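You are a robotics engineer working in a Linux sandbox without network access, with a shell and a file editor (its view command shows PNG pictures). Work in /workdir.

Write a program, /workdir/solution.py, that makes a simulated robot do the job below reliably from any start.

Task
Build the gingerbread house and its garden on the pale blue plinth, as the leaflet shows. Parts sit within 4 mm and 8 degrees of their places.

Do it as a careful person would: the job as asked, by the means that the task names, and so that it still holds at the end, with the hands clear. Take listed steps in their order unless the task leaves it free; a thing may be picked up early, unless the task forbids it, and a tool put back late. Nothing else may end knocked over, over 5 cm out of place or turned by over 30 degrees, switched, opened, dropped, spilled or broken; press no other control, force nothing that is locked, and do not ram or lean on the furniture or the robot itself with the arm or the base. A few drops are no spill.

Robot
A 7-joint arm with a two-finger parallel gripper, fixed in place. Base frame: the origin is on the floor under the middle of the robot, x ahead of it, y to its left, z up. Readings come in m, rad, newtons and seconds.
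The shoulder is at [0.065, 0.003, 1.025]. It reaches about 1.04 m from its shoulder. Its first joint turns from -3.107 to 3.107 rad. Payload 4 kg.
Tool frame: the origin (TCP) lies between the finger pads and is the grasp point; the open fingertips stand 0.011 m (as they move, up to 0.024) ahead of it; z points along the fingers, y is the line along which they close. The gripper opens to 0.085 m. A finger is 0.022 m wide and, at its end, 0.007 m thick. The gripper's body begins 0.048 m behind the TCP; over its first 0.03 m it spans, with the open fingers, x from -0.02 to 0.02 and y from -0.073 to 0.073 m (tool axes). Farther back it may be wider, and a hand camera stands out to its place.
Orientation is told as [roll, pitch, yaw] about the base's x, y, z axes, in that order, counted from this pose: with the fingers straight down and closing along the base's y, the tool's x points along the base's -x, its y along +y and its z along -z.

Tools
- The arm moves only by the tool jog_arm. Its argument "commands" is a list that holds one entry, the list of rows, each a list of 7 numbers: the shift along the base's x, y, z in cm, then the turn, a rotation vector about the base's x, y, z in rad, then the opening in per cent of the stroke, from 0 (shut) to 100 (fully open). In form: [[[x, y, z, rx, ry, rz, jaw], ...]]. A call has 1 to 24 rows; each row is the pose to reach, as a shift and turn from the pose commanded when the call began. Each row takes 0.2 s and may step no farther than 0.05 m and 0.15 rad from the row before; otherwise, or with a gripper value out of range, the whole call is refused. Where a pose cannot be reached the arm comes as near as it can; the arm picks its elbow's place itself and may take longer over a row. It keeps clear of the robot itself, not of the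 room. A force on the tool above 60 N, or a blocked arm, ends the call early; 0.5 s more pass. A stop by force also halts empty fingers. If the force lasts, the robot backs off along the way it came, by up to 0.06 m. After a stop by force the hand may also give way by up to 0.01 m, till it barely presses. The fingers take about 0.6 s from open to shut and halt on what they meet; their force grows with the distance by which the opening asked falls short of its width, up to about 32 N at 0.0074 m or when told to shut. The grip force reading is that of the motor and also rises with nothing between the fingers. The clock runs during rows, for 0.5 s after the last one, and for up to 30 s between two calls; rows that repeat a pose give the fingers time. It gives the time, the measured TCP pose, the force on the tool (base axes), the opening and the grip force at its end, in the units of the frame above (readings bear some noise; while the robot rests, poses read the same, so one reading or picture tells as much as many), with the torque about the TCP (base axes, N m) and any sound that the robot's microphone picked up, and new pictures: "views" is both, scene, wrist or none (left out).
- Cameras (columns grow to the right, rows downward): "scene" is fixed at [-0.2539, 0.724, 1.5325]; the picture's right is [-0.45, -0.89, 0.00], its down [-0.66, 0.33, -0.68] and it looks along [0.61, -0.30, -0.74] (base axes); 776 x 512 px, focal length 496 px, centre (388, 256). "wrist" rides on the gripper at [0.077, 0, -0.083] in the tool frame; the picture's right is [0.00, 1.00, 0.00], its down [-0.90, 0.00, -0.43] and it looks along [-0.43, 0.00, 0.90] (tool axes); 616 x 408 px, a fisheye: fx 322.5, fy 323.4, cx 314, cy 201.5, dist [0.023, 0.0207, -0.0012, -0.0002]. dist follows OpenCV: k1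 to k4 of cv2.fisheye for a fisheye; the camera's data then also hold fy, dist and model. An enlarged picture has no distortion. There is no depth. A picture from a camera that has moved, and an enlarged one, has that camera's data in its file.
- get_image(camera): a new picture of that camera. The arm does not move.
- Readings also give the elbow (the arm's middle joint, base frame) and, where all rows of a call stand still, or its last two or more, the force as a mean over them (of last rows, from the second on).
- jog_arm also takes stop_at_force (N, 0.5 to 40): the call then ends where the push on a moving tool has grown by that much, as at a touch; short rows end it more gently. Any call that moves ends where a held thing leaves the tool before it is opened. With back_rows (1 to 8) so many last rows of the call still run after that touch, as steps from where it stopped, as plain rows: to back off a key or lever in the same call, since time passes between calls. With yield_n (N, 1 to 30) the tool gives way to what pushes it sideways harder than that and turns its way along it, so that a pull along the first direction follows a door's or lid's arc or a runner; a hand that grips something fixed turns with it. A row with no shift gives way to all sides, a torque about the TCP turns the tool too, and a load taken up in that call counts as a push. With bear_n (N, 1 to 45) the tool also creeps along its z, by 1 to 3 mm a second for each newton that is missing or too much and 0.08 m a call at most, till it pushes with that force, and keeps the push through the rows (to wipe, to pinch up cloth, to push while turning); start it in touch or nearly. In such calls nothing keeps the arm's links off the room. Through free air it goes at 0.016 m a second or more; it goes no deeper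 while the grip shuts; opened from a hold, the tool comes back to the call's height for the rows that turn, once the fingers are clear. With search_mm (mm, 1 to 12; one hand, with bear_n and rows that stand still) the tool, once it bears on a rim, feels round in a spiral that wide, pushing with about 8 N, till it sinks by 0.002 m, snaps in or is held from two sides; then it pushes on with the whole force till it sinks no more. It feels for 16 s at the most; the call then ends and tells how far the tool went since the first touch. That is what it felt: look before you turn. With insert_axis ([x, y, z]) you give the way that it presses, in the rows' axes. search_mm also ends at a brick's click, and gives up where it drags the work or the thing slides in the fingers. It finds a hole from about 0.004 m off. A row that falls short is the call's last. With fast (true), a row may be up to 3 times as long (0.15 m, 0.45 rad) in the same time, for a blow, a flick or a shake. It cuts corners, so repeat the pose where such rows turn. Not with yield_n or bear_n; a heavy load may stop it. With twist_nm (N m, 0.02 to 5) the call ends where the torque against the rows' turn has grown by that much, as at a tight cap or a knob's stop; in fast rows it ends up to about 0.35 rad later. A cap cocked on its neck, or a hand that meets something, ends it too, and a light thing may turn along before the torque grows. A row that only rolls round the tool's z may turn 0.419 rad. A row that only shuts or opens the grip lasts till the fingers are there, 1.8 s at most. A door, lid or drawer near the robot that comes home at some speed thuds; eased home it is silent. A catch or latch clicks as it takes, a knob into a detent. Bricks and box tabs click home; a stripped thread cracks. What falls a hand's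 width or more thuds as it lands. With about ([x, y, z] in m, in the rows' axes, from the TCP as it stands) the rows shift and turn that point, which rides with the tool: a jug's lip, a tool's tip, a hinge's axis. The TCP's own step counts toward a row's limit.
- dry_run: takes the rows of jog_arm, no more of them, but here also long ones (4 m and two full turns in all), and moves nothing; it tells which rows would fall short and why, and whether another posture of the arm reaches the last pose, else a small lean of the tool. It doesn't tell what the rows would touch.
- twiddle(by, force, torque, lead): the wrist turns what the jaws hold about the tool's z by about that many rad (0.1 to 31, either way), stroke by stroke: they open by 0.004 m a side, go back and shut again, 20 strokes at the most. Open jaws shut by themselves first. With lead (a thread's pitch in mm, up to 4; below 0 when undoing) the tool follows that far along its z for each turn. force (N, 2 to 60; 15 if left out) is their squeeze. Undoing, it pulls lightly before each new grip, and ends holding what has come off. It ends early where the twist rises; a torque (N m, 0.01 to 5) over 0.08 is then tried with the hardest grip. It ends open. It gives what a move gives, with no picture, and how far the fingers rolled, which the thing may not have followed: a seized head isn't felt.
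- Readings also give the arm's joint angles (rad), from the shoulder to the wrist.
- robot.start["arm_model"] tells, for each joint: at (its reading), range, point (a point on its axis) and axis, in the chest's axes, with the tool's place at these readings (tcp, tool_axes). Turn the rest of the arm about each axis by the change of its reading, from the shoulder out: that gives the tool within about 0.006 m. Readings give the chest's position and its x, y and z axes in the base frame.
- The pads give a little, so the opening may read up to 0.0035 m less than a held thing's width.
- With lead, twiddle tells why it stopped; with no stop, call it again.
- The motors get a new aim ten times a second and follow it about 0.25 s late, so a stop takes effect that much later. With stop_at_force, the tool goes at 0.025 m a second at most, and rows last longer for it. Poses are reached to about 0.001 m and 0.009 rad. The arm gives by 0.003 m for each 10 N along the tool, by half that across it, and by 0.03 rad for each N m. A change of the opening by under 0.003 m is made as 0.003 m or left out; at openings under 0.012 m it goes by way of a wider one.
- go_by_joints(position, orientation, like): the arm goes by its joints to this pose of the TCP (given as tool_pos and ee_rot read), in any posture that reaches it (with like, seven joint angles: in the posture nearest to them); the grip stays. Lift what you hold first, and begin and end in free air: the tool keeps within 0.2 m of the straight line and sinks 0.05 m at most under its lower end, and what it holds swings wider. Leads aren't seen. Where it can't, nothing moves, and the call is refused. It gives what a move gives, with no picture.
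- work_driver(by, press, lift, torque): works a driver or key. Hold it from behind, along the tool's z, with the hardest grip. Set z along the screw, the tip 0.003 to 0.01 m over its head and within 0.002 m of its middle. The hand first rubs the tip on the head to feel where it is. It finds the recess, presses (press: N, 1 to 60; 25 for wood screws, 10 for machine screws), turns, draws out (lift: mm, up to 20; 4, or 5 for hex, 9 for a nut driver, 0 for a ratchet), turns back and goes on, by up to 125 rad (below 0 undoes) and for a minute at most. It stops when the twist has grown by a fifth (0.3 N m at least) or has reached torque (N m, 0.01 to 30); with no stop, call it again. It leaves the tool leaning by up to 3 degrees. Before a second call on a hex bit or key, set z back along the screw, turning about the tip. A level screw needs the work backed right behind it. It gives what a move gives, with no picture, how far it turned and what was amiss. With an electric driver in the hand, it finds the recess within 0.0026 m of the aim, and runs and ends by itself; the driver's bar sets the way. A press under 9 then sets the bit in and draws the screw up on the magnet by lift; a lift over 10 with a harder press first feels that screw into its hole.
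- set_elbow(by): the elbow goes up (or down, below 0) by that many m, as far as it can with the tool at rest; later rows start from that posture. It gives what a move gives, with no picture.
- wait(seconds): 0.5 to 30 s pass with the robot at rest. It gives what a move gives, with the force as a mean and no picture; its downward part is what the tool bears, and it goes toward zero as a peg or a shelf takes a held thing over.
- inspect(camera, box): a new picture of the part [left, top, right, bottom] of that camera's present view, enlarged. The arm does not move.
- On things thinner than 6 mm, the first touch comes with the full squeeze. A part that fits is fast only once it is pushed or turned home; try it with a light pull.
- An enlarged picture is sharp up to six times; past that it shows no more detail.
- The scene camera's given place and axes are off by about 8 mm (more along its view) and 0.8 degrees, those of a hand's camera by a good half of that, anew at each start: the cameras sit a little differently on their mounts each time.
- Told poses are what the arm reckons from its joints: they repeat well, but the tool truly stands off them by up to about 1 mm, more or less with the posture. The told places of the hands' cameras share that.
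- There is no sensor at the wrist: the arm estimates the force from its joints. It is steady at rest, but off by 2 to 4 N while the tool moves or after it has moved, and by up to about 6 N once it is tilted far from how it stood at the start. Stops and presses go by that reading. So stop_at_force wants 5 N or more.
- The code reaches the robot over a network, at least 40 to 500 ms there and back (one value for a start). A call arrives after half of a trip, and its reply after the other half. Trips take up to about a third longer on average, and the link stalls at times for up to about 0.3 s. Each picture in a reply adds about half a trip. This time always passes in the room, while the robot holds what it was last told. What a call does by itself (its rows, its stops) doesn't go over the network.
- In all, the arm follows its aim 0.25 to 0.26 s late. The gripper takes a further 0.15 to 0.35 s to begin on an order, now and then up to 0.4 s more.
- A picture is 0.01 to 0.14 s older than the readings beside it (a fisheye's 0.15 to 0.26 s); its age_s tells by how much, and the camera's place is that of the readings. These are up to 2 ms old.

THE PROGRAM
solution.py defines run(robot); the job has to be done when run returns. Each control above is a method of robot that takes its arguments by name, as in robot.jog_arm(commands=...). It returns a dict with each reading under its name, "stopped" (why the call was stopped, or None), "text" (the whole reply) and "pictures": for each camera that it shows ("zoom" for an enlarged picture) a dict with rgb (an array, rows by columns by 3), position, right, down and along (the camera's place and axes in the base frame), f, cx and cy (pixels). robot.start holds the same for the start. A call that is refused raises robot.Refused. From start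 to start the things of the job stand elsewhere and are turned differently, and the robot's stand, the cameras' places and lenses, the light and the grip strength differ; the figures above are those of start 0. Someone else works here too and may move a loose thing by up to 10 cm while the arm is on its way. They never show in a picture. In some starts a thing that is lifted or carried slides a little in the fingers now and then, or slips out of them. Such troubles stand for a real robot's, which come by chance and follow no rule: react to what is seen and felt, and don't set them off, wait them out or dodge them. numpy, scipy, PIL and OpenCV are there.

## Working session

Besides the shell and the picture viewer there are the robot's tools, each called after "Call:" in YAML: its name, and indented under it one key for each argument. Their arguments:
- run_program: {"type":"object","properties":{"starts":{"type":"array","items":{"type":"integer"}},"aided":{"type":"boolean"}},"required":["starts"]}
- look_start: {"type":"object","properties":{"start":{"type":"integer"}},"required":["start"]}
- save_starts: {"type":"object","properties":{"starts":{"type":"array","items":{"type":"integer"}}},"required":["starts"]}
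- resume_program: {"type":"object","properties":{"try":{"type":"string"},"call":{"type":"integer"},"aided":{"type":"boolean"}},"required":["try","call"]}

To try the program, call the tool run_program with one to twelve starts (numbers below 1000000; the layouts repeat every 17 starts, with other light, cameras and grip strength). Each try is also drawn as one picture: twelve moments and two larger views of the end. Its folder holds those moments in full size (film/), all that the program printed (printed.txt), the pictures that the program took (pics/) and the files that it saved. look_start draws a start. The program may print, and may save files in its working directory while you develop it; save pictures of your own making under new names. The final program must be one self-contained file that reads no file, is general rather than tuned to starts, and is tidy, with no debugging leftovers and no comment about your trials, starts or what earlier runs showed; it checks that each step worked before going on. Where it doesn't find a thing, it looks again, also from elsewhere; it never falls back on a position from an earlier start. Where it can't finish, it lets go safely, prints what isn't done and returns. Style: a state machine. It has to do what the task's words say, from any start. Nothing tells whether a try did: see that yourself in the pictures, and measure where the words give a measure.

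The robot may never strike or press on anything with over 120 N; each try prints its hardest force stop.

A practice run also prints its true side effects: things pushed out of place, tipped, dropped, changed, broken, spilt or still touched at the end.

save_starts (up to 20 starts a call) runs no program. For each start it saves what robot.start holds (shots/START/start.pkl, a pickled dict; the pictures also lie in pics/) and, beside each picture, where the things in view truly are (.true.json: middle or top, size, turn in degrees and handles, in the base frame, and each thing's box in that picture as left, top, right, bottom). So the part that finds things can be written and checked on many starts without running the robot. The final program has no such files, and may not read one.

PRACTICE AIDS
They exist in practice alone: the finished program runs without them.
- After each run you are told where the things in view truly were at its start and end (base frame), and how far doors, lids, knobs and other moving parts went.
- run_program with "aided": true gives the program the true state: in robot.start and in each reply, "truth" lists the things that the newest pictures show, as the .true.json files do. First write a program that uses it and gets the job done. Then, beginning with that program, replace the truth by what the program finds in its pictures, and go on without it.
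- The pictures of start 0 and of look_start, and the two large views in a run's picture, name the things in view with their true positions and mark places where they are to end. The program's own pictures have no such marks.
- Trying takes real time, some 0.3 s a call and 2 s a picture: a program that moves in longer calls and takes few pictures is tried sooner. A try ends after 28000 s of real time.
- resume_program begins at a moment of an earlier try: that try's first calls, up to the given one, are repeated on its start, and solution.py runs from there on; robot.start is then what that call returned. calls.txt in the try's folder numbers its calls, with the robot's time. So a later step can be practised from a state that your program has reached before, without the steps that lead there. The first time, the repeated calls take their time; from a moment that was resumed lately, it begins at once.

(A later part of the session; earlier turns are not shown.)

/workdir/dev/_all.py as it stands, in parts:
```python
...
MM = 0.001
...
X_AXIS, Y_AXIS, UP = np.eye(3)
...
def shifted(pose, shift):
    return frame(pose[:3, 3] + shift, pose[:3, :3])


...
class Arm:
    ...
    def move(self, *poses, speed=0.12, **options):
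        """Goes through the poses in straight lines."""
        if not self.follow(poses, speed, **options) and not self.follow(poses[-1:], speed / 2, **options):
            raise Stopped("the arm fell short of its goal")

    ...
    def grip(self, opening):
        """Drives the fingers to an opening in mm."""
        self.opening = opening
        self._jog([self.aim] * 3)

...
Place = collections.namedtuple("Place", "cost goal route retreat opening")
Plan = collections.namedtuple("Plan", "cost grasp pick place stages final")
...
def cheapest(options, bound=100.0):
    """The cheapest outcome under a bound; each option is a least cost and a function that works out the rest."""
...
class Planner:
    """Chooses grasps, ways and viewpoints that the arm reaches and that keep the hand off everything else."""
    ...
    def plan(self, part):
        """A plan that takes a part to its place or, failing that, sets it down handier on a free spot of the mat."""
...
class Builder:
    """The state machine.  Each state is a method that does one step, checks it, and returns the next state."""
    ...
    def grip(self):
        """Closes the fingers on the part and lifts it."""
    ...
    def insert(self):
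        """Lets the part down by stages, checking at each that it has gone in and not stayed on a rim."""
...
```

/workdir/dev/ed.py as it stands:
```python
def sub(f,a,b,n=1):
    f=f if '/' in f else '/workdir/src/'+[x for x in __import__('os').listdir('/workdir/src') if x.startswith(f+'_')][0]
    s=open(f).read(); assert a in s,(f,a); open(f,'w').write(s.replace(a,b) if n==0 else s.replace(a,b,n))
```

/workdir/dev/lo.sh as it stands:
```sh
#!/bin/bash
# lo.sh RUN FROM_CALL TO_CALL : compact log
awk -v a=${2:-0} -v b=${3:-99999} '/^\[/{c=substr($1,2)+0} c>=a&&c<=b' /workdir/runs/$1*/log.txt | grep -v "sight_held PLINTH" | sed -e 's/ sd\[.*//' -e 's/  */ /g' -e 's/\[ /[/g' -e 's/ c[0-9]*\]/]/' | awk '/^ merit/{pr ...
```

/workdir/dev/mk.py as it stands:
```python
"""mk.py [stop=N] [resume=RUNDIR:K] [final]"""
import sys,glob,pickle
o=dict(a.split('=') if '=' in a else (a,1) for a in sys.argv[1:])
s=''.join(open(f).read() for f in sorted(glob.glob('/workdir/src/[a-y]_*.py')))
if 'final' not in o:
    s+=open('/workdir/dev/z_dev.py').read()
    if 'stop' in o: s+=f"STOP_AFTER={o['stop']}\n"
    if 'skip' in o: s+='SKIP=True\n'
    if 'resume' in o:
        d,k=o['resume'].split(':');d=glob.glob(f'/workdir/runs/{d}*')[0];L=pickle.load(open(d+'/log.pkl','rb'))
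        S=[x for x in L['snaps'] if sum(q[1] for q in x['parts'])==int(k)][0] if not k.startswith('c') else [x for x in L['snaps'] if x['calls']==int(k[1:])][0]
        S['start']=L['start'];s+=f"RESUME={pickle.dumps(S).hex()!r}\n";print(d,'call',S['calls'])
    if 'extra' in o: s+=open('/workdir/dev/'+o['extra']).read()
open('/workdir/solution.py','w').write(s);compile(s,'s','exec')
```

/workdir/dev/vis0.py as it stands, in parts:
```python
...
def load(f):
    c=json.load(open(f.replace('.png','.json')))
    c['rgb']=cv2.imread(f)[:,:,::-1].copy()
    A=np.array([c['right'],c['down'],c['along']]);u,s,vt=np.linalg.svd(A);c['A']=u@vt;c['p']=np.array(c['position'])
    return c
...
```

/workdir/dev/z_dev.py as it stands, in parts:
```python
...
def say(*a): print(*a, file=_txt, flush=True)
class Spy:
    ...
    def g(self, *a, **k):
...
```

```bash
cd /workdir && for r in 017_start12 017_start25 017_start20; do echo == $r; a=$(grep -n "orange gumdrop" runs/$r/log.txt | head -1 | sed 's/.*\[\([0-9]*\) t.*/\1/'); b=$(grep -n "right candy" runs/$r/log.txt | head -1 | sed 's/.*\[\([0-9]*\) t.*/\1/'); bash dev/lo.sh $r $a $b 130 | grep -E "grip|carry|sight_part|release|check|SKIP|let_go" | head -30; done; cat dev/x_grip.py; head -5 runs/017_start12/calls.txt
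```

```text
== 017_start12
 fit167 sight_part ORANGE_GUMDROP q0.72 L82 d[-0.6 -0.2 0.3][-1. 0.3 0. ] m0.56
 fit168 sight_part ORANGE_GUMDROP q0.38 L83 d[0.2 -0.1 0.1][-0.2 -0. -0. ] m0.11
 fit170 sight_part ORANGE_GUMDROP q0.75 L82 d[-0.1 -0.2 0.1][-0.4 0.1 0.1] m0.64
 fit171 sight_part ORANGE_GUMDROP q0.45 L84 d[-0.1 -0.3 0.1][-0.2 0.1 0. ] m0.18
 fit173 sight_part ORANGE_GUMDROP q0.73 L82 d[-0.3 -0.5 0. ][-0.3 0.1 0. ] m0.55
 fit174 sight_part ORANGE_GUMDROP q0.40 L84 d[0.1 -0.4 -0. ][-0.1 0.1 -0. ] m0.12
 fit176 sight_part ORANGE_GUMDROP q0.72 L82 d[-0.2 -0.6 0. ][-0.4 0.1 0. ] m0.53
 fit177 sight_part ORANGE_GUMDROP q0.38 L84 d[0.3 -0.2 -0. ][-0. 0.1 -0. ] m0.09
 fit179 sight_part ORANGE_GUMDROP q0.77 L82 d[-0.4 -0.4 0. ][-0.4 -0. 0.1] m0.69
 fit180 sight_part ORANGE_GUMDROP q0.41 L84 d[0.1 -0.2 0. ][-0.1 0. 0. ] m0.12
 fit182 sight_part ORANGE_GUMDROP q0.72 L81 d[1. -0.8 -0.1][-0.2 -0.2 -0. ] m0.59
 fit183 sight_part ORANGE_GUMDROP q0.47 L84 d[0.3 -0.7 -0.2][-0. 0.1 -0. ] m0.15
 fit185 sight_part ORANGE_GUMDROP q0.75 L82 d[-0. -0.4 0.1][-0.6 0. 0. ] m0.63
 fit186 sight_part ORANGE_GUMDROP q0.45 L84 d[0.3 0. 0.1][-0.2 -0.1 0. ] m0.13
 fit188 sight_part ORANGE_GUMDROP q0.73 L82 d[-0.1 -0.3 0. ][-0.4 0.1 -0. ] m0.56
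 fit189 sight_part ORANGE_GUMDROP q0.44 L84 d[0.1 -0.2 0. ][-0.1 0.1 -0. ] m0.16
SKIPPED orange gumdrop
 fit191 sight_part PURPLE_GUMDROP q0.67 L78 d[-0.2 0. -0. ][-0.1 -0.1 -0. ] m0.64
 fit192 sight_part PURPLE_GUMDROP q0.55 L82 d[0.3 -0.3 -0.1][-0.1 -0.1 0. ] m0.44
[919 t1566] grip w30.8 g0.1 F[1. -0. -0.] plan 0.2 g0.0 pk0.1 z[0. 0. -1.] x[1. 0. 0.] -> z[0. -0. -1.] x[0.7 0.7 -0. ] r2 True
 fit194 sight_part PURPLE_GUMDROP q0.40 L78 d[2.2 -0.7 0.2][-0.6 0.1 -0.2] m0.36
 fit195 sight_part PURPLE_GUMDROP q0.36 L82 d[0.1 0.3 0.1][-0.6 0.1 -0.1] m0.23
[941 t1613] grip w31.1 g0.0 F[-0. -1. 3.] plan 0.2 g0.0 pk0.0 z[-0. 0. -1.] x[-1. -0. 0.] -> z[0. -0. -1.] x[0.7 0.7 -0. ] r2 True
[951 t1632] let_go w24.1 g0.0 F[-0. -1. 3.] 
SKIPPED purple gumdrop
 fit196 sight_part CANDY q0.56 L68 d[0.3 -1.1 0.1][0.3 0.3 0. ] m0.45
 fit197 sight_part CANDY q0.45 L79 d[0.4 -0.5 0.1][0.2 0.2 0.1] m0.38
== 017_start25
 fit156 sight_part ORANGE_GUMDROP q0.55 L71 d[-0. 0.6 0. ][-0.2 0.7 -0. ] m0.55
 fit157 sight_part ORANGE_GUMDROP q0.54 L71 d[-0.2 0.1 -0. ][0. 0.2 -0. ] m0.50
[613 t1025] grip w30.9 g0.1 F[1. -1. 0.] plan 1.2 g0.5 pk0.0 z[0.3 0.1 -0.9] x[0.9 0.3 0.3] -> z[0.3 0.2 -0.9] x[0.8 0.5 0.4] r2 T
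[615 t1030] carry w17.7 g3.6 F[1. -1. 0.] 
[634 t1054] release w17.7 g4.0 F[-0. -1. 2.] off[-0.2 -0.4 7.5][-0.1 -0.1 -0.1] done=False
[636 t1061] check w27.2 g0.1 F[0. -1. 1.] off[-0.1 -0.4 7.7][-0.1 -0.1 -0.1] done=False
 fit167 check ORANGE_GUMDROP q0.57 L91 d[0. 0.3 -5.5][-0.6 -0.2 -0.1] m0.31
 fit169 sight_part PURPLE_GUMDROP q0.69 L77 d[-0.3 -0.1 -0. ][-0.2 0.2 0.1] m0.68
 fit170 sight_part PURPLE_GUMDROP q0.59 L80 d[0.1 0.3 0. ][-0.2 0.1 0.1] m0.52
[657 t1098] grip w31.3 g0.1 F[1. -1. 2.] plan 0.1 g0.0 pk0.0 z[0. 0. -1.] x[0.9 0.5 0. ] -> z[-0. 0. -1.] x[-0.3 -1. 0. ] r2 True
[667 t1117] let_go w24.5 g0.0 F[1. -1. 2.] 
 fit172 sight_part PURPLE_GUMDROP q0.44 L77 d[0.3 -1. 0. ][0.1 -0.1 -0. ] m0.41
 fit173 sight_part PURPLE_GUMDROP q0.46 L81 d[-1.4 0.6 0. ][0.2 0.2 -0.2] m0.33
[687 t1158] grip w31.3 g0.0 F[-0. -0. 2.] plan 0.1 g0.0 pk0.0 z[-0. -0. -1.] x[-1. -0. 0.] -> z[-0. 0. -1.] x[-0.3 -1. 0. ] r2 Tru
[697 t1178] let_go w24.5 g0.1 F[-0. -0. 2.] 
SKIPPED purple gumdrop
 fit174 sight_part CANDY q0.56 L64 d[0.2 -0.8 0.1][0.3 0. 0.1] m0.52
 fit175 sight_part CANDY q0.49 L74 d[-0. -0.6 0.1][0.3 0. 0. ] m0.43
== 017_start20
 fit167 sight_part ORANGE_GUMDROP q0.64 L70 d[-0.4 -0.2 0. ][-0.2 -0.2 -0. ] m0.64
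 fit168 sight_part ORANGE_GUMDROP q0.56 L70 d[0.1 0.2 -0. ][0.1 0. -0. ] m0.48
[647 t842] grip w30.8 g0.2 F[1. 1. 1.] plan 1.3 g0.5 pk0.0 z[0.3 0.3 -0.9] x[0.7 0.6 0.4] -> z[0.2 0.3 -0.9] x[0.5 0.8 0.4] r2 Tru
[649 t846] carry w17.5 g3.6 F[0. -1. -0.] 
[669 t866] release w17.5 g3.9 F[2. 0. 0.] off[0. 0. 6.9][-0. -0.1 -0.2] done=False
[671 t872] check w27.2 g0.1 F[1. -0. -1.] off[0. 0. 7.1][-0. -0.1 -0.2] done=False
 fit178 check ORANGE_GUMDROP q0.56 L99 d[0.2 -0.4 -5.1][0.3 0.5 -0. ] m0.31
 fit180 sight_part PURPLE_GUMDROP q0.64 L77 d[0.4 -0. 0. ][0.3 0.4 0.1] m0.54
 fit181 sight_part PURPLE_GUMDROP q0.45 L80 d[-0.1 0.1 0. ][0.2 0.1 0.1] m0.13
 fit183 sight_part PURPLE_GUMDROP q0.65 L77 d[0.3 0.5 0. ][0.2 0.2 0.1] m0.53
 fit184 sight_part PURPLE_GUMDROP q0.46 L80 d[0.1 0.1 0.1][0.2 0.1 0. ] m0.17
 fit186 sight_part PURPLE_GUMDROP q0.63 L77 d[0.2 0.4 -0. ][0.2 0.2 0.1] m0.52
 fit187 sight_part PURPLE_GUMDROP q0.44 L80 d[0.2 -0.2 0.1][0.2 0.2 0. ] m0.13
 fit189 sight_part PURPLE_GUMDROP q0.66 L77 d[0.1 0.2 -0. ][0.2 0.1 0.1] m0.55
 fit190 sight_part PURPLE_GUMDROP q0.44 L80 d[-0.2 0.2 -0. ][0.1 -0. 0. ] m0.13
 fit192 sight_part PURPLE_GUMDROP q0.65 L77 d[0.3 0.7 -0. ][0. 0.3 0.1] m0.54
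 fit193 sight_part PURPLE_GUMDROP q0.48 L80 d[0. -0.2 0. ][0. 0.2 0.1] m0.19
 fit195 sight_part PURPLE_GUMDROP q0.64 L77 d[0.2 0.5 -0. ][0.1 0.2 0.1] m0.52
 fit196 sight_part PURPLE_GUMDROP q0.42 L80 d[-0. 0. 0.][0.1 0.1 0. ] m0.10
 fit198 sight_part PURPLE_GUMDROP q0.64 L76 d[-0.1 0.3 -0. ][0.3 0.2 0.1] m0.51
 fit199 sight_part PURPLE_GUMDROP q0.46 L80 d[0.3 0.4 0. ][0.2 0.2 0. ] m0.15
 fit201 sight_part PURPLE_GUMDROP q0.65 L77 d[0.4 0.4 0. ][0.4 0.3 0.1] m0.55
 fit202 sight_part PURPLE_GUMDROP q0.43 L80 d[-0.2 0.2 -0. ][0.1 0.1 0. ] m0.11
SKIPPED purple gumdrop
 fit203 sight_part CANDY q0.61 L63 d[0.5 0.2 0.1][0.1 0.2 -0.1] m0.59
 fit204 sight_part CANDY q0.51 L74 d[0.6 -0.1 0.1][0.6 -0. 0. ] m0.47
def _g(self):
    a=self.arm
    for ask in (6.3,6.3,6.3,6.3,6.1,6.1,6.1,5.9,5.9,5.9,6.3,6.3,6.6,6.6,5.75,5.75):
        s=f'{ask} from {a.width:.1f}:'
        a.grip(ask); s+=f' {a.width:.1f}/{a.squeeze:.1f}'
        for k in range(3): a.rest(); s+=f' {a.width:.1f}/{a.squeeze:.1f}'
        a.move(shifted(a.aim,6*MM*UP)); s+=f' | {a.width:.1f}/{a.squeeze:.1f}'
        a.move(shifted(a.aim,-6*MM*UP))
        say(s); a.grip(20 if ask!=6.1 else 11)
    a.move(shifted(a.aim,60*MM*UP))
Builder.grip=_g
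def _s(self,views=()): return self.choose
Builder.survey=_s
1 0.2 s get_image
2 5.9 s go_by_joints
3 8.0 s jog_arm
4 9.0 s jog_arm
5 9.4 s get_image
```

```bash
cd /workdir && for r in 015_start12 015_start0 015_start19 017_start19 017_start21 017_start23; do echo == $r;  grep -E "gumdrop|\] (grip|carry|let_go)|SOUND|STOPP" runs/$r/log.txt | awk '/gumdrop/{f=1} /candy/{f=0} f' | sed -e 's/  */ /g' | cut -c1-120 | grep -vE "examine|choose"; done;  grep -E "SOUND" runs/017_start12/log.txt runs/017_start25/log.txt | cut -c1-250; cat runs/017_start25/printed.txt; cd dev; python rl.py 017_start25 170 172 173 raw=1
```

```text
== 015_start12
== 015_start0
== 015_start19
== 017_start19
[1718 t2632 c131] reach orange gumdrop w16.0 g0.0 F[ 0. -1. -1.] 
[1727 t2653 c134] grip w30.8 g0.1 F[-1. 0. -1.] plan 2.2 g0.2 pk1.4 z[ 0.2 0. -1. ] x[1. 0.2 0.2] -> z[ 0.2 -0. -1. ] x[
[1729 t2657 c134] carry w17.5 g3.0 F[ 1. -0. -2.] 
[1762 t2702 c135] reach purple gumdrop w27.2 g0.1 F[ 1. 0. -0.] 
[1771 t2720 c136] grip w31.2 g0.0 F[ 0. -0. -1.] plan 0.1 g0.0 pk0.0 z[-0. 0. -1.] x[ 0.7 -0.7 -0. ] -> z[ 0. 0. -1.] x[
[1773 t2725 c136] carry w17.5 g2.7 F[ 1. -1. -2.] 
[1816 t2787 c137] grip w23.1 g0.0 F[2. 1. 0.] plan 0.0 g0.0 pk0.0 z[ 0. -0. -1.] x[ 0.9 0.5 -0. ] -> z[-0. -0. -1.] x[ 1
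[1820 t2795 c137] carry w10.0 g13.0 F[ 0. -0. -2.] 
[1855 t2837 c138] grip w23.1 g0.1 F[-0. 1. -0.] plan 0.0 g0.0 pk0.0 z[ 0. -0. -1.] x[ 0.9 0.5 -0. ] -> z[-0. -0. -1.] x[
[1857 t2842 c138] carry w10.0 g2.9 F[ 0. 0. -2.] 
[1892 t2884 c139] grip w19.6 g0.0 F[ 1. -0. -0.] plan 0.4 g0.0 pk0.2 z[ 0. 0. -1.] x[ 0. 1. -0.] -> z[-0. 0. -1.] x[ 0. 
[1894 t2889 c139] carry w6.8 g4.2 F[ 1. 1. -3.] 
[1960 t2966 c141] grip w19.6 g0.2 F[ 0. -1. -1.] plan 1.0 g1.0 pk0.0 z[-0. 0.2 -1. ] x[ 0. -1. -0.2] -> z[ 0. -0.2 -1. ]
[1962 t2970 c141] carry w6.8 g3.4 F[ 1. 1. -2.] 
== 017_start21
[761 t1001 c80] reach orange gumdrop w16.0 g0.1 F[ 1. -2. 1.] 
[777 t1027 c83] reach orange gumdrop w30.8 g0.1 F[ 0. -0. 2.] 
[793 t1054 c86] reach orange gumdrop w30.8 g0.1 F[ 1. -1. 0.] 
[801 t1066 c88] grip w30.8 g0.0 F[ 0. 0. -1.] plan 1.3 g0.5 pk0.0 z[ 0.2 0.3 -0.9] x[0.4 0.8 0.4] -> z[ 0.2 0.3 -0.9] x[
[803 t1070 c88] carry w17.7 g2.7 F[ 1. -1. -1.] 
[839 t1112 c90] reach purple gumdrop w27.2 g0.1 F[-1. -1. -1.] 
[846 t1123 c92] grip w31.3 g0.0 F[-1. 0. 2.] plan 0.1 g0.0 pk0.0 z[ 0. 0. -1.] x[0.7 0.7 0. ] -> z[ 0. 0. -1.] x[-0.5 0.
[848 t1127 c92] carry w17.7 g2.6 F[-1. -1. -1.] 
[901 t1189 c93] reach purple gumdrop w27.2 g0.1 F[-1. 1. 0.] 
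[919 t1220 c100] reach purple gumdrop w31.3 g0.1 F[ 0. -1. -1.] 
[927 t1238 c106] grip w31.3 g0.1 F[ 1. -1. 1.] plan 1.8 g0.0 pk1.7 z[ 0. 0. -1.] x[-0.5 -0.9 -0. ] -> z[ 0. 0. -1.] x[-0
[935 t1251 c106] carry w17.7 g3.6 F[ 1. 0. -1.] 
[978 t1304 c108] grip w22.8 g0.1 F[-0. -0. 0.] plan 0.0 g0.0 pk0.0 z[-0. -0. -1.] x[ 0.7 -0.7 -0. ] -> z[-0. -0. -1.] x[
[980 t1308 c108] carry w10.0 g3.6 F[ 0. -0. 0.] 
[1015 t1341 c109] grip w22.8 g0.0 F[-0. -0. 0.] plan 0.0 g0.0 pk0.0 z[-0. -0. -1.] x[ 0.7 -0.7 -0. ] -> z[-0. -0. -1.] x
[1017 t1346 c109] carry w10.0 g12.0 F[0. 0. 0.] 
[1053 t1383 c112] grip w19.6 g0.0 F[-0. -0. -1.] plan 0.4 g0.0 pk0.2 z[-0. -0. -1.] x[-0. -1. -0.] -> z[-0. -0. -1.] x[-
[1055 t1387 c112] carry w6.8 g3.6 F[ 0. -0. 0.] 
[1094 t1426 c115] grip w19.6 g0.0 F[-1. 1. 0.] plan 2.1 g0.8 pk0.0 z[-0. -0. -1.] x[-0. -1. -0.] -> z[ 0. -0. -1.] x[0. 
[1096 t1431 c115] carry w6.8 g2.4 F[-0. 1. -1.] 
== 017_start23
[654 t860 c64] reach orange gumdrop w16.1 g0.1 F[1. 1. 1.] 
[661 t871 c67] grip w30.8 g0.1 F[ 1. -1. 5.] plan 0.9 g0.2 pk0.0 z[ 0.1 -0.2 -1. ] x[-0.5 0.8 -0.2] -> z[ 0.2 0.1 -1. ] 
[663 t875 c67] carry w17.7 g3.8 F[ 1. -0. 3.] 
[700 t925 c69] reach purple gumdrop w27.1 g0.1 F[1. 0. 4.] 
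[708 t936 c71] grip w31.3 g0.1 F[2. 1. 4.] plan 0.1 g0.0 pk0.0 z[ 0. 0. -1.] x[0.7 0.7 0. ] -> z[-0. -0. -1.] x[ 0.5 -0.
[710 t940 c71] carry w17.7 g2.9 F[ 1. 2. -0.] 
[742 t975 c72] grip w23.2 g0.1 F[-1. 1. 3.] plan 0.0 g0.0 pk0.0 z[-0. -0. -1.] x[ 1. -0.3 0. ] -> z[-0. 0. -1.] x[-0.9 -
[744 t979 c72] carry w9.9 g3.5 F[1. 1. 2.] 
[782 t1020 c74] grip w23.7 g0.2 F[ 2. -0. 4.] plan 0.0 g0.0 pk0.0 z[-0. -0. -1.] x[ 1. -0.3 0. ] -> z[-0. 0. -1.] x[-0.9
[784 t1024 c74] carry w9.9 g16.4 F[2. 0. 3.] 
[821 t1062 c76] grip w18.9 g0.0 F[ 1. -0. 5.] plan 0.4 g0.0 pk0.2 z[-0. -0. -1.] x[-0. -1. -0.] -> z[-0. -0. -1.] x[-0. 
[825 t1069 c76] carry w6.9 g2.8 F[ 1. -1. 2.] 
[864 t1114 c80] grip w19.6 g0.0 F[2. 0. 5.] plan 1.5 g0.8 pk0.0 z[ 0. -0. -1.] x[0. 1. 0.] -> z[ 0. -0. -1.] x[0. 1. 0.]
[866 t1118 c80] carry w6.9 g3.3 F[ 2. -1. 2.] 
SKIPPED left wall
SKIPPED purple gumdrop
stopped: the arm fell short of its goal
the house and its garden are built
```

View /workdir/pics/m.png

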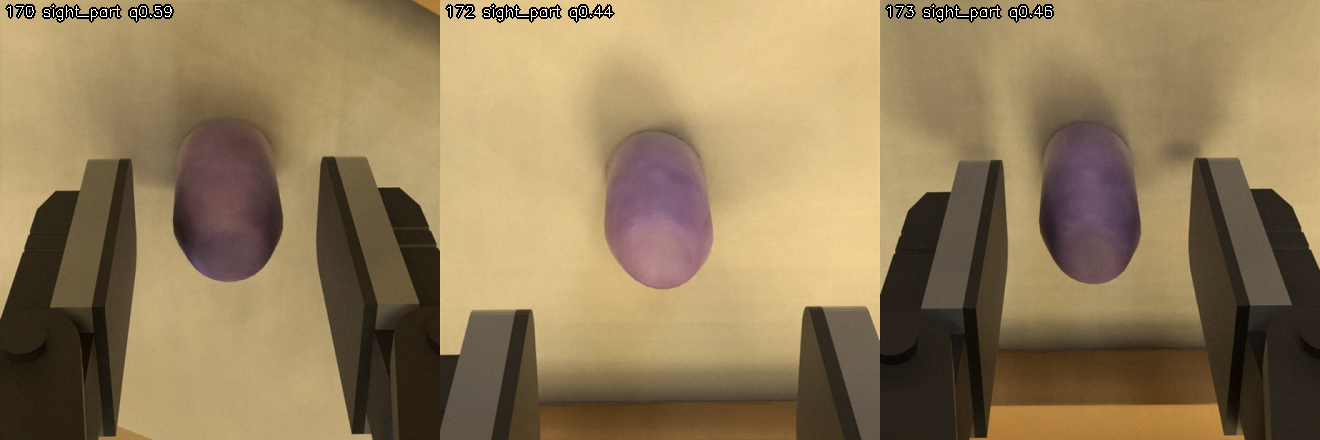

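```bash
cd /workdir && grep -h "from" runs/016_start0/log.txt runs/016_start21/log.txt | cut -c1-110; grep -n "purple gumdrop" runs/017_start25/log.txt | head -3; python - <<'E'
import pickle
L=pickle.load(open('/workdir/runs/017_start25/log.pkl','rb'))
print([(s['calls'],sum(q[1] for q in s['parts'])) for s in L['snaps']])
E
```

```text
6.3 from 20.4: 6.8/0.1 6.8/1.3 6.8/0.7 6.8/0.3 | 6.8/0.0
6.3 from 20.1: 6.8/2.9 6.8/2.2 6.8/2.2 6.8/2.4 | 6.8/3.1
6.3 from 19.7: 6.8/3.6 6.8/3.4 6.8/3.1 6.8/3.3 | 6.8/3.7
6.3 from 19.7: 6.8/4.1 6.8/4.1 6.8/3.9 6.8/3.4 | 6.8/3.3
6.1 from 19.7: 6.8/3.6 6.8/3.0 6.8/3.7 6.8/3.6 | 6.8/3.9
6.1 from 10.9: 6.8/3.1 6.8/4.4 6.8/3.5 6.8/3.9 | 6.8/3.8
6.1 from 10.9: 6.8/4.2 6.8/4.0 6.8/4.0 6.8/3.9 | 6.8/4.0
5.9 from 10.9: 6.8/3.7 6.8/4.2 6.8/4.2 6.8/4.1 | 6.8/4.1
5.9 from 19.7: 6.8/3.8 6.8/4.3 6.8/4.0 6.8/4.3 | 6.8/4.1
5.9 from 19.7: 6.8/3.8 6.8/4.2 6.8/3.9 6.8/3.8 | 6.8/4.0
6.3 from 19.7: 6.8/4.1 6.8/3.5 6.8/3.9 6.8/4.4 | 6.8/3.6
6.3 from 19.7: 6.8/3.8 6.8/4.1 6.8/4.0 6.8/3.9 | 6.8/3.4
6.6 from 19.7: 7.5/0.0 7.5/0.0 7.5/0.1 7.5/0.0 | 7.5/0.1
6.6 from 20.4: 7.1/0.6 7.1/0.6 7.1/0.2 7.1/0.1 | 6.8/0.2
5.75 from 20.1: 6.1/25.3 6.1/24.8 6.1/25.5 6.1/25.5 | 6.1/25.1
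5.75 from 20.1: 6.1/0.1 6.1/0.1 6.1/0.1 6.1/0.0 | 6.1/0.0
6.3 from 20.1: 6.8/2.0 6.8/2.3 6.8/1.8 6.8/1.8 | 6.8/2.5
6.3 from 20.1: 6.8/2.2 6.8/2.5 6.8/2.1 6.8/2.1 | 6.8/2.3
6.3 from 20.1: 6.8/2.3 6.8/3.0 6.8/2.5 6.8/2.5 | 6.8/2.9
6.3 from 20.1: 6.8/2.3 6.8/1.9 6.8/2.2 6.8/2.5 | 6.8/2.1
6.1 from 20.1: 7.1/2.1 7.1/2.4 6.8/2.7 6.8/2.5 | 6.8/2.8
6.1 from 10.9: 6.8/1.9 6.8/2.5 6.8/2.1 6.8/2.2 | 6.8/2.2
6.1 from 10.9: 6.8/2.3 6.8/2.7 6.8/2.8 6.8/2.7 | 6.8/3.2
5.9 from 10.9: 6.8/3.6 6.8/2.1 6.8/3.1 6.8/2.7 | 6.8/2.3
5.9 from 20.1: 6.8/2.1 6.8/2.5 6.8/2.4 6.8/2.7 | 6.8/2.6
5.9 from 20.1: 6.8/2.4 6.8/1.9 6.8/2.6 6.8/2.1 | 6.8/2.4
6.3 from 20.1: 6.8/2.5 6.8/2.6 6.8/3.0 6.8/2.3 | 6.8/2.4
6.3 from 20.1: 6.8/2.9 6.8/2.2 6.8/2.4 6.8/2.8 | 6.8/2.6
6.6 from 20.1: 6.8/2.6 6.8/2.4 6.8/2.4 6.8/2.6 | 6.8/2.1
6.6 from 20.1: 6.8/2.4 6.8/2.6 6.8/2.3 6.8/2.9 | 6.8/2.6
5.75 from 20.1: 6.8/2.0 6.8/2.9 6.8/2.6 6.8/2.8 | 6.8/2.7
5.75 from 20.1: 6.8/2.6 6.8/2.2 6.8/2.5 6.8/2.1 | 6.8/2.2
414:[639 t1062 c75] examine purple gumdrop w27.2 g0.0 F[ 0. -1.  1.] 
417:[650 t1085 c75] reach purple gumdrop w27.2 g0.1 F[ 2. -1.  1.] 
424:[669 t1121 c77] choose purple gumdrop w31.3 g0.1 F[ 1. -0. -0.] off[-283.2 -132.7   -0.9][  -0.1    0.7 -105.5] done=False
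[(39, 0), (79, 1), (120, 2), (162, 3), (162, 3), (171, 3), (216, 5), (259, 6), (301, 7), (344, 8), (384, 9), (424, 10), (470, 11), (513, 12), (556, 13), (595, 14), (639, 15), (669, 15), (699, 15), (756, 17), (795, 18), (834, 19), (875, 20), (877, 20)]
```

```bash
cd /workdir && cat > dev/x_grip.py <<'E'
_parts0=parts_in_order
def parts_in_order():
    P=_parts0()
    for p in P: p.done = p.name not in ('purple gumdrop','right candy stick','left roof panel','chimney')
    return P
def _g(self):
    a=self.arm; w=self.plan.grasp.width; say('SWEEP',self.part.name,w)
    for d in (0.3,0.5,0.7,0.9,1.1,1.3,1.5,1.7,2.0):
        s=f'SWEEP {d}:'
        for k in range(3):
            a.grip(w-d); s+=f' {a.width:.1f}/{a.squeeze:.1f}'
            a.grip(w+6+k*.37)
        say(s)
    a.grip(w+12); a.move(shifted(a.aim,60*MM*UP)); self.part.done=True
    return self.choose
Builder.grip=_g
def _pl(self,part):
    def work_out(grasp, least):
        pick=self.pick(part,grasp,100-least)
        return pick and Plan(least+pick.cost,grasp,pick,Place(0,part.pose,[],None,0),(),False)
    return cheapest([(g.cost,functools.partial(work_out,g)) for g in part.kind.grasps])
Planner.plan=_pl
E
python - <<'E'
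import sys; sys.path.insert(0,'/workdir/dev')
from ed import sub
sub('c','''"wafer": ((0.16, -0.66, -0.45), (0.03, 0.09, 0.3))''','''"wafer": ((0.155, -0.63, -0.6), (0.03, 0.1, 0.4))''')
sub('c','''"crimson": ((0.85, 0.13, -1.55), (0.2, 0.12, 0.45))''','''"crimson": ((0.88, 0.02, -1.6), (0.18, 0.22, 0.4))''')
sub('c','''"orange": ((0.32, -0.41, -0.38), (0.04, 0.08, 0.25)), "purple": ((0.31, 0.18, -0.45), (0.07, 0.14, 0.35))''','''"orange": ((0.33, -0.38, -0.55), (0.04, 0.11, 0.35)), "purple": ((0.33, 0.22, -0.7), (0.07, 0.17, 0.45))''')
E
python dev/mk.py skip extra=x_grip.py
```

```text
(no output)
```

Call:
run_program:
  starts: [26,28,30,31]

```text
start 26: the program ran to its end; ended at 674 s after 399 calls; force stops 0; side effects: ginger stick2 on the floor; picture: runs/018_start26/film.png
truly, at the start (base frame, m): candy stick middle [0.064, 0.488, 0.76], turned -45.0 degrees; window gable middle [0.315, 0.534, 0.781], turned -45.0 degrees; side wall middle [0.226, 0.622, 0.762], turned -45.0 degrees; side wall middle [0.194, 0.59, 0.762], turned -45.0 degrees; chocolate chimney middle [0.749, 0.147, 0.742], turned -97.0 degrees; door gable middle [0.283, 0.502, 0.781], turned -45.0 degrees; dark tree half middle [0.156, 0.566, 0.76], turned -45.0 degrees; dark tree half middle [0.216, 0.506, 0.76], turned -45.0 degrees; biscuit door middle [0.276, 0.445, 0.755], turned -45.0 degrees; gingerbread figure middle [0.244, 0.414, 0.763], turned -45.0 degrees; wafer fence middle [0.124, 0.534, 0.749], turned -45.0 degrees; wafer fence middle [0.184, 0.474, 0.749], turned -45.0 degrees; light tree half middle [0.467, 0.071, 0.759], turned -45.0 degrees; roof panel middle [0.658, 0.192, 0.736], turned -50.0 degrees; gumdrop middle [0.279, 0.639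, 0.734], turned -15.0 degrees; light tree half middle [0.527, 0.011, 0.759], turned -45.0 degrees
truly, at the end (base frame, m): candy stick middle [0.064, 0.489, 0.76], turned -45.0 degrees; window gable middle [0.315, 0.534, 0.781], turned -45.0 degrees; side wall middle [0.227, 0.623, 0.762], turned -45.0 degrees; side wall middle [0.195, 0.591, 0.762], turned -45.0 degrees; chocolate chimney middle [0.169, 0.355, 0.744], turned -171.0 degrees; door gable middle [0.283, 0.503, 0.781], turned -45.0 degrees; dark tree half middle [0.156, 0.566, 0.76], turned -45.0 degrees; dark tree half middle [0.216, 0.506, 0.76], turned -45.0 degrees; biscuit door middle [0.276, 0.446, 0.755], turned -45.0 degrees; gingerbread figure middle [0.244, 0.414, 0.763], turned -45.0 degrees; wafer fence middle [0.124, 0.535, 0.749], turned -45.0 degrees; wafer fence middle [0.184, 0.474, 0.749], turned -45.0 degrees; light tree half middle [0.467, 0.071, 0.759], turned -45.0 degrees; roof panel middle [0.658, 0.193, 0.736], turned -50.0 degrees; gumdrop middle [0.279, 0.639, 0.734], turned -15.0 degrees; light tree half middle [0.527, 0.011, 0.759], turned -45.0 degrees
stopped: stopped in row 3: the held thing left the tool; the commanded pose is now the measured one
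SKIPPED chimney
SKIPPED purple gumdrop
stopped: stopped in row 3: the held thing left the tool; the commanded pose is now the measured one
the house and its garden are built

start 28: the program ran to its end; ended at 143 s after 64 calls; force stops 0; side effects: none; picture: runs/018_start28/film.png
truly, at the start (base frame, m): candy stick middle [0.099, 0.523, 0.76], turned -45.0 degrees; window gable middle [0.35, 0.569, 0.781], turned -45.0 degrees; side wall middle [0.262, 0.658, 0.762], turned -45.0 degrees; side wall middle [0.23, 0.626, 0.762], turned -45.0 degrees; chocolate chimney middle [0.738, 0.051, 0.745], turned 53.0 degrees; door gable middle [0.318, 0.537, 0.781], turned -45.0 degrees; dark tree half middle [0.191, 0.601, 0.76], turned -45.0 degrees; dark tree half middle [0.251, 0.541, 0.76], turned -45.0 degrees; biscuit door middle [0.311, 0.481, 0.755], turned -45.0 degrees; gingerbread figure middle [0.279, 0.449, 0.763], turned -45.0 degrees; wafer fence middle [0.159, 0.569, 0.749], turned -45.0 degrees; wafer fence middle [0.219, 0.509, 0.749], turned -45.0 degrees; light tree half middle [0.502, 0.106, 0.759], turned -45.0 degrees; roof panel middle [0.619, 0.191, 0.736], turned -62.0 degrees; gumdrop middle [0.079, 0.676, 0.734], turned 139.0 degrees; light tree half middle [0.562, 0.046, 0.759], turned -45.0 degrees
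truly, at the end (base frame, m): candy stick middle [0.099, 0.523, 0.76], turned -45.0 degrees; window gable middle [0.35, 0.569, 0.781], turned -45.0 degrees; side wall middle [0.262, 0.658, 0.762], turned -45.0 degrees; side wall middle [0.23, 0.626, 0.762], turned -45.0 degrees; chocolate chimney middle [0.738, 0.051, 0.745], turned 53.0 degrees; door gable middle [0.318, 0.537, 0.781], turned -45.0 degrees; dark tree half middle [0.191, 0.601, 0.76], turned -45.0 degrees; dark tree half middle [0.251, 0.541, 0.76], turned -45.0 degrees; biscuit door middle [0.311, 0.481, 0.755], turned -45.0 degrees; gingerbread figure middle [0.279, 0.449, 0.763], turned -45.0 degrees; wafer fence middle [0.159, 0.569, 0.749], turned -45.0 degrees; wafer fence middle [0.219, 0.509, 0.749], turned -45.0 degrees; light tree half middle [0.502, 0.106, 0.759], turned -45.0 degrees; roof panel middle [0.619, 0.191, 0.736], turned -62.0 degrees; gumdrop middle [0.079, 0.676, 0.734], turned 139.0 degrees; light tree half middle [0.562, 0.046, 0.759], turned -45.0 degrees
stopped: it found no way there; nothing moved
stopped: the arm fell short of its goal
stopped: the arm fell short of its goal
stopped: the arm fell short of its goal
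stopped: the arm fell short of its goal
stopped: the arm fell short of its goal
stopped: the arm fell short of its goal
not done: left roof panel, chimney, purple gumdrop, right candy stick

start 30: the program ran to its end; ended at 550 s after 326 calls; force stops 0; side effects: none; picture: runs/018_start30/film.png
truly, at the start (base frame, m): candy stick middle [0.064, 0.629, 0.76], turned -45.0 degrees; window gable middle [0.315, 0.675, 0.781], turned -45.0 degrees; side wall middle [0.226, 0.764, 0.762], turned -45.0 degrees; side wall middle [0.195, 0.732, 0.762], turned -45.0 degrees; chocolate chimney middle [0.473, 0.109, 0.739], turned 117.0 degrees; door gable middle [0.283, 0.643, 0.781], turned -45.0 degrees; dark tree half middle [0.156, 0.707, 0.76], turned -45.0 degrees; dark tree half middle [0.216, 0.647, 0.76], turned -45.0 degrees; biscuit door middle [0.276, 0.587, 0.755], turned -45.0 degrees; gingerbread figure middle [0.244, 0.555, 0.763], turned -45.0 degrees; wafer fence middle [0.124, 0.675, 0.749], turned -45.0 degrees; wafer fence middle [0.184, 0.615, 0.749], turned -45.0 degrees; light tree half middle [0.467, 0.212, 0.759], turned -45.0 degrees; roof panel middle [0.652, 0.342, 0.736], turned 80.0 degrees; gumdrop middle [0.097, 0.53, 0.74], turned -35.0 degrees; light tree half middle [0.527, 0.152, 0.759], turned -45.0 degrees
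truly, at the end (base frame, m): candy stick middle [0.064, 0.629, 0.76], turned -45.0 degrees; window gable middle [0.315, 0.675, 0.781], turned -45.0 degrees; side wall middle [0.226, 0.764, 0.762], turned -45.0 degrees; side wall middle [0.195, 0.732, 0.762], turned -45.0 degrees; chocolate chimney middle [0.472, 0.109, 0.739], turned 117.0 degrees; door gable middle [0.283, 0.643, 0.781], turned -45.0 degrees; dark tree half middle [0.156, 0.707, 0.76], turned -45.0 degrees; dark tree half middle [0.216, 0.647, 0.76], turned -45.0 degrees; biscuit door middle [0.276, 0.587, 0.755], turned -45.0 degrees; gingerbread figure middle [0.244, 0.555, 0.763], turned -45.0 degrees; wafer fence middle [0.124, 0.675, 0.749], turned -45.0 degrees; wafer fence middle [0.184, 0.615, 0.749], turned -45.0 degrees; light tree half middle [0.467, 0.212, 0.759], turned -45.0 degrees; roof panel middle [0.652, 0.342, 0.736], turned 80.0 degrees; gumdrop middle [0.097, 0.53, 0.74], turned -35.0 degrees; light tree half middle [0.527, 0.152, 0.759], turned -45.0 degrees
the house and its garden are built

start 31: the program ran to its end; ended at 1084 s after 538 calls; force stops 0; side effects: none; picture: runs/018_start31/film.png
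truly, at the start (base frame, m): candy stick middle [0.39, 0.5, 0.76], turned -90.0 degrees; window gable middle [0.6, 0.355, 0.781], turned -90.0 degrees; side wall middle [0.6, 0.48, 0.762], turned -90.0 degrees; side wall middle [0.555, 0.48, 0.762], turned -90.0 degrees; chocolate chimney middle [0.416, -0.1, 0.745], turned -85.0 degrees; door gable middle [0.555, 0.355, 0.781], turned -90.0 degrees; dark tree half middle [0.51, 0.49, 0.76], turned -90.0 degrees; dark tree half middle [0.51, 0.405, 0.76], turned -90.0 degrees; biscuit door middle [0.51, 0.32, 0.755], turned -90.0 degrees; gingerbread figure middle [0.465, 0.32, 0.763], turned -90.0 degrees; wafer fence middle [0.465, 0.49, 0.749], turned -90.0 degrees; wafer fence middle [0.465, 0.405, 0.749], turned -90.0 degrees; light tree half middle [0.38, -0.08, 0.759], turned -90.0 degrees; roof panel middle [0.55, -0.09, 0.736], turned -90.0 degrees; gumdrop middle [0.639, 0.545, 0.734], turned 82.0 degrees; light tree half middle [0.38, -0.165, 0.759], turned -90.0 degrees
truly, at the end (base frame, m): candy stick middle [0.39, 0.5, 0.76], turned -90.0 degrees; window gable middle [0.6, 0.355, 0.781], turned -90.0 degrees; side wall middle [0.6, 0.48, 0.762], turned -90.0 degrees; side wall middle [0.555, 0.48, 0.762], turned -90.0 degrees; chocolate chimney middle [0.417, -0.1, 0.745], turned -85.0 degrees; door gable middle [0.555, 0.355, 0.781], turned -90.0 degrees; dark tree half middle [0.51, 0.49, 0.76], turned -90.0 degrees; dark tree half middle [0.51, 0.405, 0.76], turned -89.0 degrees; biscuit door middle [0.51, 0.32, 0.755], turned -90.0 degrees; gingerbread figure middle [0.465, 0.32, 0.763], turned -90.0 degrees; wafer fence middle [0.465, 0.49, 0.749], turned -90.0 degrees; wafer fence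 middle [0.465, 0.405, 0.749], turned -90.0 degrees; light tree half middle [0.38, -0.08, 0.759], turned -90.0 degrees; roof panel middle [0.551, -0.09, 0.736], turned -90.0 degrees; gumdrop middle [0.639, 0.545, 0.734], turned 82.0 degrees; light tree half middle [0.38, -0.165, 0.759], turned -90.0 degrees
stopped: stopped in row 3: the held thing left the tool; the commanded pose is now the measured one
SKIPPED purple gumdrop
stopped: stopped in row 3: the held thing left the tool; the commanded pose is now the measured one
stopped: stopped in row 4: the held thing left the tool; the commanded pose is now the measured one
stopped: stopped in row 4: the held thing left the tool; the commanded pose is now the measured one
stopped: stopped in row 3: the held thing left the tool; the commanded pose is now the measured one
stopped: stopped in row 4: the held thing left the tool; the commanded pose is now the measured one
SKIPPED right candy stick
the house and its garden are built
```

```bash
cd /workdir && for s in 26 30 31; do echo == $s; grep -hE "SWEEP|STOPPED|SOUND" runs/018_start$s/log.txt | cut -c1-100 | sed 's/SWEEP //' | paste -sd' ' | sed 's/ \(left\|chim\|purp\|right\)/\n\1/g' | sed 's/STOPPED jog_arm stopped in row .: the held thing left the tool; the commanded pose is now the mea[a-z]*/LEFT/g'| cut -c1-420; done; bash dev/lo.sh 018_start28 0 70 200 | tail -32
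```

```text
== 26
left roof panel 18 0.3: 18.0/0.0 18.0/0.1 18.0/0.0 0.5: 18.0/3.0 18.0/0.5 18.0/0.6 0.7: 18.0/2.6 18.0/0.9 18.0/0.1 0.9: 18.0/3.2 18.0/4.0 18.0/1.6 1.1: 18.0/3.3 18.0/4.1 18.0/4.4 1.3: 18.0/4.4 18.0/4.2 18.0/4.4 1.5: 18.0/7.8 18.0/4.5 18.0/4.4 1.7: 18.0/5.8 18.0/5.8 18.0/5.7 2.0: 18.0/11.3 18.0/11.5 18.0/10.8
chimney 22 0.3: 22.7/1.6 22.7/3.2 22.7/4.2 0.5: 22.7/4.3 22.7/4.3 22.7/4.2 0.7: 22.7/4.2 22.7/4.8 22.7/4.1    STOPPED jog_arm stopped in row 3: the held thing
left the tool; the commanded pose is now the mea
right candy stick 10 0.3: 10.0/0.2 10.0/0.0 10.0/0.0 0.5: 10.0/0.1 10.0/0.1 10.0/0.2 0.7: 10.0/4.9 10.0/2.5 10.0/1.2 0.9: 10.0/0.7 10.0/0.2 10.0/0.5 1.1: 10.0/6.1 10.0/3.2 10.0/1.7    STOPPED jog_arm stopped in row 3: the held thing
left the tool; the commanded pose is now the mea
right candy stick 10 0.3: 9.5/1.5 9.5/1.4 9.5/0.5 0.5: 9.5/1.6 9.5/1.5 10.0/1.6 0.7: 10.0/1.7 8.8/1.7 10.0/1.2 0.9: 10.5/1.2 8.8/1.2 10.0/1.0 1.1: 8.8/1.6 10.0/1.2 8.5/1.2 1.3: 8.8/0.9 8.5/0.5 9.2/0.9 1.5: 8.5/1.1 9.2/1.4 9.2/0.9 1.7: 8.8/1.4 8.0/1.7 8.0/1.3 2.0: 8.5/1.2 7.5/0.9 7.5/1.9
== 30
left roof panel 18 0.3: 17.9/0.1 17.9/0.1 17.9/0.1 0.5: 17.9/0.1 17.9/0.0 17.9/0.0 0.7: 17.9/2.3 17.9/0.4 17.9/2.2 0.9: 17.9/2.9 17.9/2.2 17.9/2.9 1.1: 17.9/3.1 17.9/2.7 17.9/3.1 1.3: 17.9/3.1 17.9/2.6 17.9/3.4 1.5: 17.9/3.6 17.9/3.2 17.9/2.6 1.7: 17.9/4.1 17.9/3.0 17.9/3.9 2.0: 17.9/5.3 17.9/6.8 17.9/6.6
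chimney 22 0.3: 22.4/2.8 22.4/3.4 22.4/2.9 0.5: 22.4/2.8 22.4/2.5 22.4/3.0 0.7: 22.7/3.0 22.7/2.9 22.4/3.1 0.9: 22.4/3.6 22.4/2.5 22.4/3.3 1.1: 22.4/4.4 22.7/4.1 22.4/3.9 1.3: 22.7/6.1 22.4/5.8 22.4/6.5 1.5: 22.4/6.1 22.4/6.3 22.4/6.1 1.7: 22.4/5.9 22.4/6.1 22.4/6.1 2.0: 22.4/6.1 22.4/6.1 22.4/6.4
purple gumdrop 18 0.3: 17.9/0.0 17.9/0.1 17.9/0.0 0.5: 17.6/1.5 17.9/0.8 17.9/0.1 0.7: 17.6/1.5 17.9/1.0 17.9/0.5 0.9: 17.6/1.3 17.6/0.7 17.6/1.6 1.1: 17.6/1.4 17.6/2.0 17.6/0.7 1.3: 17.6/2.4 17.6/2.8 17.6/3.6 1.5: 17.6/3.4 17.6/2.7 17.6/3.3 1.7: 17.6/3.0 17.6/3.3 17.6/2.8 2.0: 17.3/5.3 17.3/4.0 17.6/2.7
right candy stick 10 0.3: 9.9/0.2 9.9/0.0 9.9/0.1 0.5: 9.9/0.1 9.9/0.1 9.9/0.0 0.7: 9.9/3.7 9.9/1.8 9.9/1.2 0.9: 9.9/0.8 9.9/0.5 9.9/0.7 1.1: 9.9/0.1 9.9/0.0 9.9/0.1 1.3: 9.9/5.6 9.9/15.6 9.9/30.7 1.5: 9.9/30.7 9.9/31.1 9.9/30.9 1.7: 9.9/5.7 9.9/17.6 9.9/5.2 2.0: 9.9/6.8 9.9/16.5 9.9/4.9
== 31
left roof panel 18 0.3: 18.0/0.4 18.0/0.5 18.0/0.0 0.5: 18.0/0.1 18.0/0.0 18.0/0.1 0.7: 18.0/2.1 18.0/0.6 18.0/0.7 0.9: 18.0/1.9 18.0/2.6 18.0/3.3 1.1: 18.0/3.2 18.0/2.6 18.0/2.8 1.3: 18.0/3.2 18.0/3.1 18.0/3.3 1.5: 18.0/3.8 18.0/3.7 18.0/3.7 1.7: 18.0/6.5 18.0/6.5 18.0/6.1 2.0: 18.0/8.0 18.0/8.3 18.0/7.6
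chimney 36 0.3: 36.8/0.4 36.4/3.2 36.4/3.0 0.5: 36.4/3.5 36.4/3.7 36.4/2.7 0.7: 36.4/3.2 36.4/2.9 36.4/2.8 0.9: 36.0/31.0 36.4/4.6 36.4/3.4 1.1: 36.4/4.2 36.4/3.5 36.4/4.0 1.3: 36.4/8.1 36.4/6.1 36.4/6.3 1.5: 36.4/7.9 36.4/8.2 36.4/7.9 1.7: 36.4/8.2 36.4/8.1 36.4/8.0 2.0: 36.4/8.6 36.4/8.7 36.4/8.8
purple gumdrop 18 0.3: 18.0/0.8 18.0/0.0 18.0/0.1 0.5: 18.0/0.1 18.0/0.1 18.0/0.0 0.7: 17.6/1.6 17.6/0.9 18.0/0.8 0.9: 17.6/2.2 17.6/1.0 17.6/2.3 1.1: 17.6/1.2 17.6/2.1 17.6/0.9 1.3: 17.6/2.0 17.6/3.7 17.6/2.8 1.5: 17.6/3.1 17.6/3.3 17.6/3.4 1.7: 17.6/2.6 17.6/3.3 17.6/3.1    STOPPED jog_arm stopped in row 3: the held thing
left the tool; the commanded pose is now the mea
right candy stick 10 0.3: 10.0/1.7 10.0/0.3 10.0/0.5 0.5: 10.0/0.1 10.0/0.2 10.0/0.0 0.7: 10.0/0.0 10.0/0.0 10.0/0.0 0.9: 10.0/0.1 10.0/0.1 10.0/0.1 1.1: 10.0/4.9 10.0/2.6 10.0/1.5    STOPPED jog_arm stopped in row 3: the held thing
left the tool; the commanded pose is now the mea    STOPPED jog_arm stopped in row 4: the held thing
left the tool; the commanded pose is now the mea    STOPPED jog_arm stopped in row 4: the held thing
left the tool; the commanded pose is now the mea
right candy stick 10 0.3: 10.0/1.7 10.0/0.6 10.0/0.4 0.5: 10.0/0.6 10.0/0.3 10.0/0.7 0.7: 10.0/0.5 10.0/0.1 10.0/0.4 0.9: 10.0/0.3 10.0/0.1 10.0/0.4 1.1: 10.0/0.8 10.0/4.7 10.0/2.2    STOPPED jog_arm stopped in row 3: the held thing
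left the tool; the commanded pose is now the mea    STOPPED jog_arm stopped in row 4: the held thing
left the tool; the commanded pose is now the mea
 fit7 calibrate PLINTH q0.79 L1686 d[-0. 0. -0.1][0. -0. -0.]
 fit8 calibrate PLINTH q0.78 L1434 d[-0.1 2.5 -0.8][0.4 -0.5 0.4]
 fit9 calibrate PLINTH q0.79 L1438 d[0. -0.3 0.1][0.1 0.1 -0. ]
[19 t30] survey w85.2 g0.0 F[-0. 1. 1.] 
 fit10 register_scene PLINTH q0.83 L1601 d[-0.3 0.3 0.4][0. 0. 0.]
[40 t65] choose w85.2 g0.0 F[1. 2. 0.] 
[40 t65] examine left roof panel w85.2 g0.0 F[1. 2. 0.] 
 SHORT [0.034 0.034 -0.001 0.002 0.002 -0.003] [0.19 1.15 0.28 0.04 -0.3 1.96 -1.23] [0.18 1.17 0. 0. -0.02 1.97 -1.24]
 SHORT [0.03 0.033 0. 0.004 0.001 -0.003] [0.19 1.15 0.28 0.04 -0.3 1.96 -1.24] [0.19 1.15 0. 0.07 -0.03 1.93 -1.24]
 SHORT [0.028 0.031 0.001 0.007 0.002 -0.001] [0.19 1.16 0.28 0.02 -0.3 1.96 -1.24] [0.19 1.15 0. 0.06 -0.03 1.93 -1.25]
 SHORT [0.026 0.029 0.001 0.008 0.002 -0.001] [0.2 1.16 0.28 0.02 -0.3 1.96 -1.25] [0.2 1.17 0. 0.01 -0.03 1.96 -1.25]
 REFUSED go_by_joints it found no way there; nothing moved
[49 t104] recover w85.2 g0.0 F[-1. 0. 2.] 
 SHORT [-0.002 0.002 0.003 0.009 0.004 -0. ] [0.2 1.14 0.46 0.02 -0.48 1.97 -1.25] [0.2 1.14 0. 0.05 -0.03 1.95 -1.25]
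 SHORT [-0. 0.002 0.002 0.009 0.004 -0. ] [0.2 1.14 0.54 0.02 -0.56 1.98 -1.25] [0.2 1.15 0. 0.01 -0.03 1.97 -1.25]
[51 t111] recover w85.2 g0.0 F[1. 2. 1.] 
 SHORT [0. 0.001 0.01 0.004 0. -0. ] [0.21 1.12 0.56 0.04 -0.57 1.97 -1.24] [0.2 1.15 0. 0. -0.03 1.98 -1.25]
 SHORT [0.001 0.002 0.006 0.007 0.001 0.002] [0.2 1.12 0.44 0.04 -0.46 1.97 -1.24] [0.19 1.14 0. 0. -0.03 1.98 -1.25]
[53 t117] recover w85.2 g0.0 F[1. 1. -1.] 
 SHORT [-0.001 0.001 0.01 0.002 0.002 -0. ] [0.2 1.12 0.44 0.02 -0.46 1.98 -1.25] [0.2 1.13 0. 0. -0.03 1.99 -1.26]
 SHORT [-0. 0.003 0.005 0.011 -0.003 0. ] [0.2 1.11 0.31 0.03 -0.34 1.98 -1.25] [0.19 1.11 0. 0.05 -0.03 1.96 -1.25]
[55 t123] recover w85.2 g0.1 F[1. 0. -1.] 
 SHORT [-0.001 0.001 0.012 0.002 0.005 -0.002] [0.2 1.09 0.32 0.06 -0.34 1.96 -1.24] [0.19 1.08 0. 0.1 -0.03 1.93 -1.25]
 SHORT [-0.002 0.002 0.005 0.005 0.007 -0.001] [0.2 1.09 0.53 0.02 -0.56 2. -1.25] [0.2 1.1 0. 0.03 -0.03 1.98 -1.25]
[57 t128] recover w85.2 g0.0 F[0. 1. 0.] 
 SHORT [0.001 0.001 0.012 0.002 0. 0.001] [0.2 1.09 0.53 0.02 -0.56 2. -1.25] [0.19 1.11 0. 0. -0.03 2. -1.25]
 SHORT [-0. 0.002 0.005 0.009 0.002 0.001] [0.21 1.08 0.79 0.02 -0.81 2.01 -1.25] [0.19 1.08 0. 0.03 -0.03 1.98 -1.25]
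[59 t132] recover w85.2 g0.1 F[1. 2. 0.] 
 SHORT [0. 0.002 0.011 0.002 -0.002 -0.001] [0.2 1.07 0.79 0.02 -0.82 2.01 -1.25] [0.19 1.08 0. 0.02 -0.03 1.99 -1.25]
 SHORT [-0.001 0.003 0.005 0.007 0.007 -0. ] [0.21 1.06 0.97 0.02 -0.98 2.02 -1.25] [0.2 1.06 0. 0.05 -0.02 1.98 -1.25]
[61 t136] recover w85.2 g0.1 F[0. 2. 2.] 
[61 t136] finish w85.2 g0.1 F[0. 2. 2.] 
```

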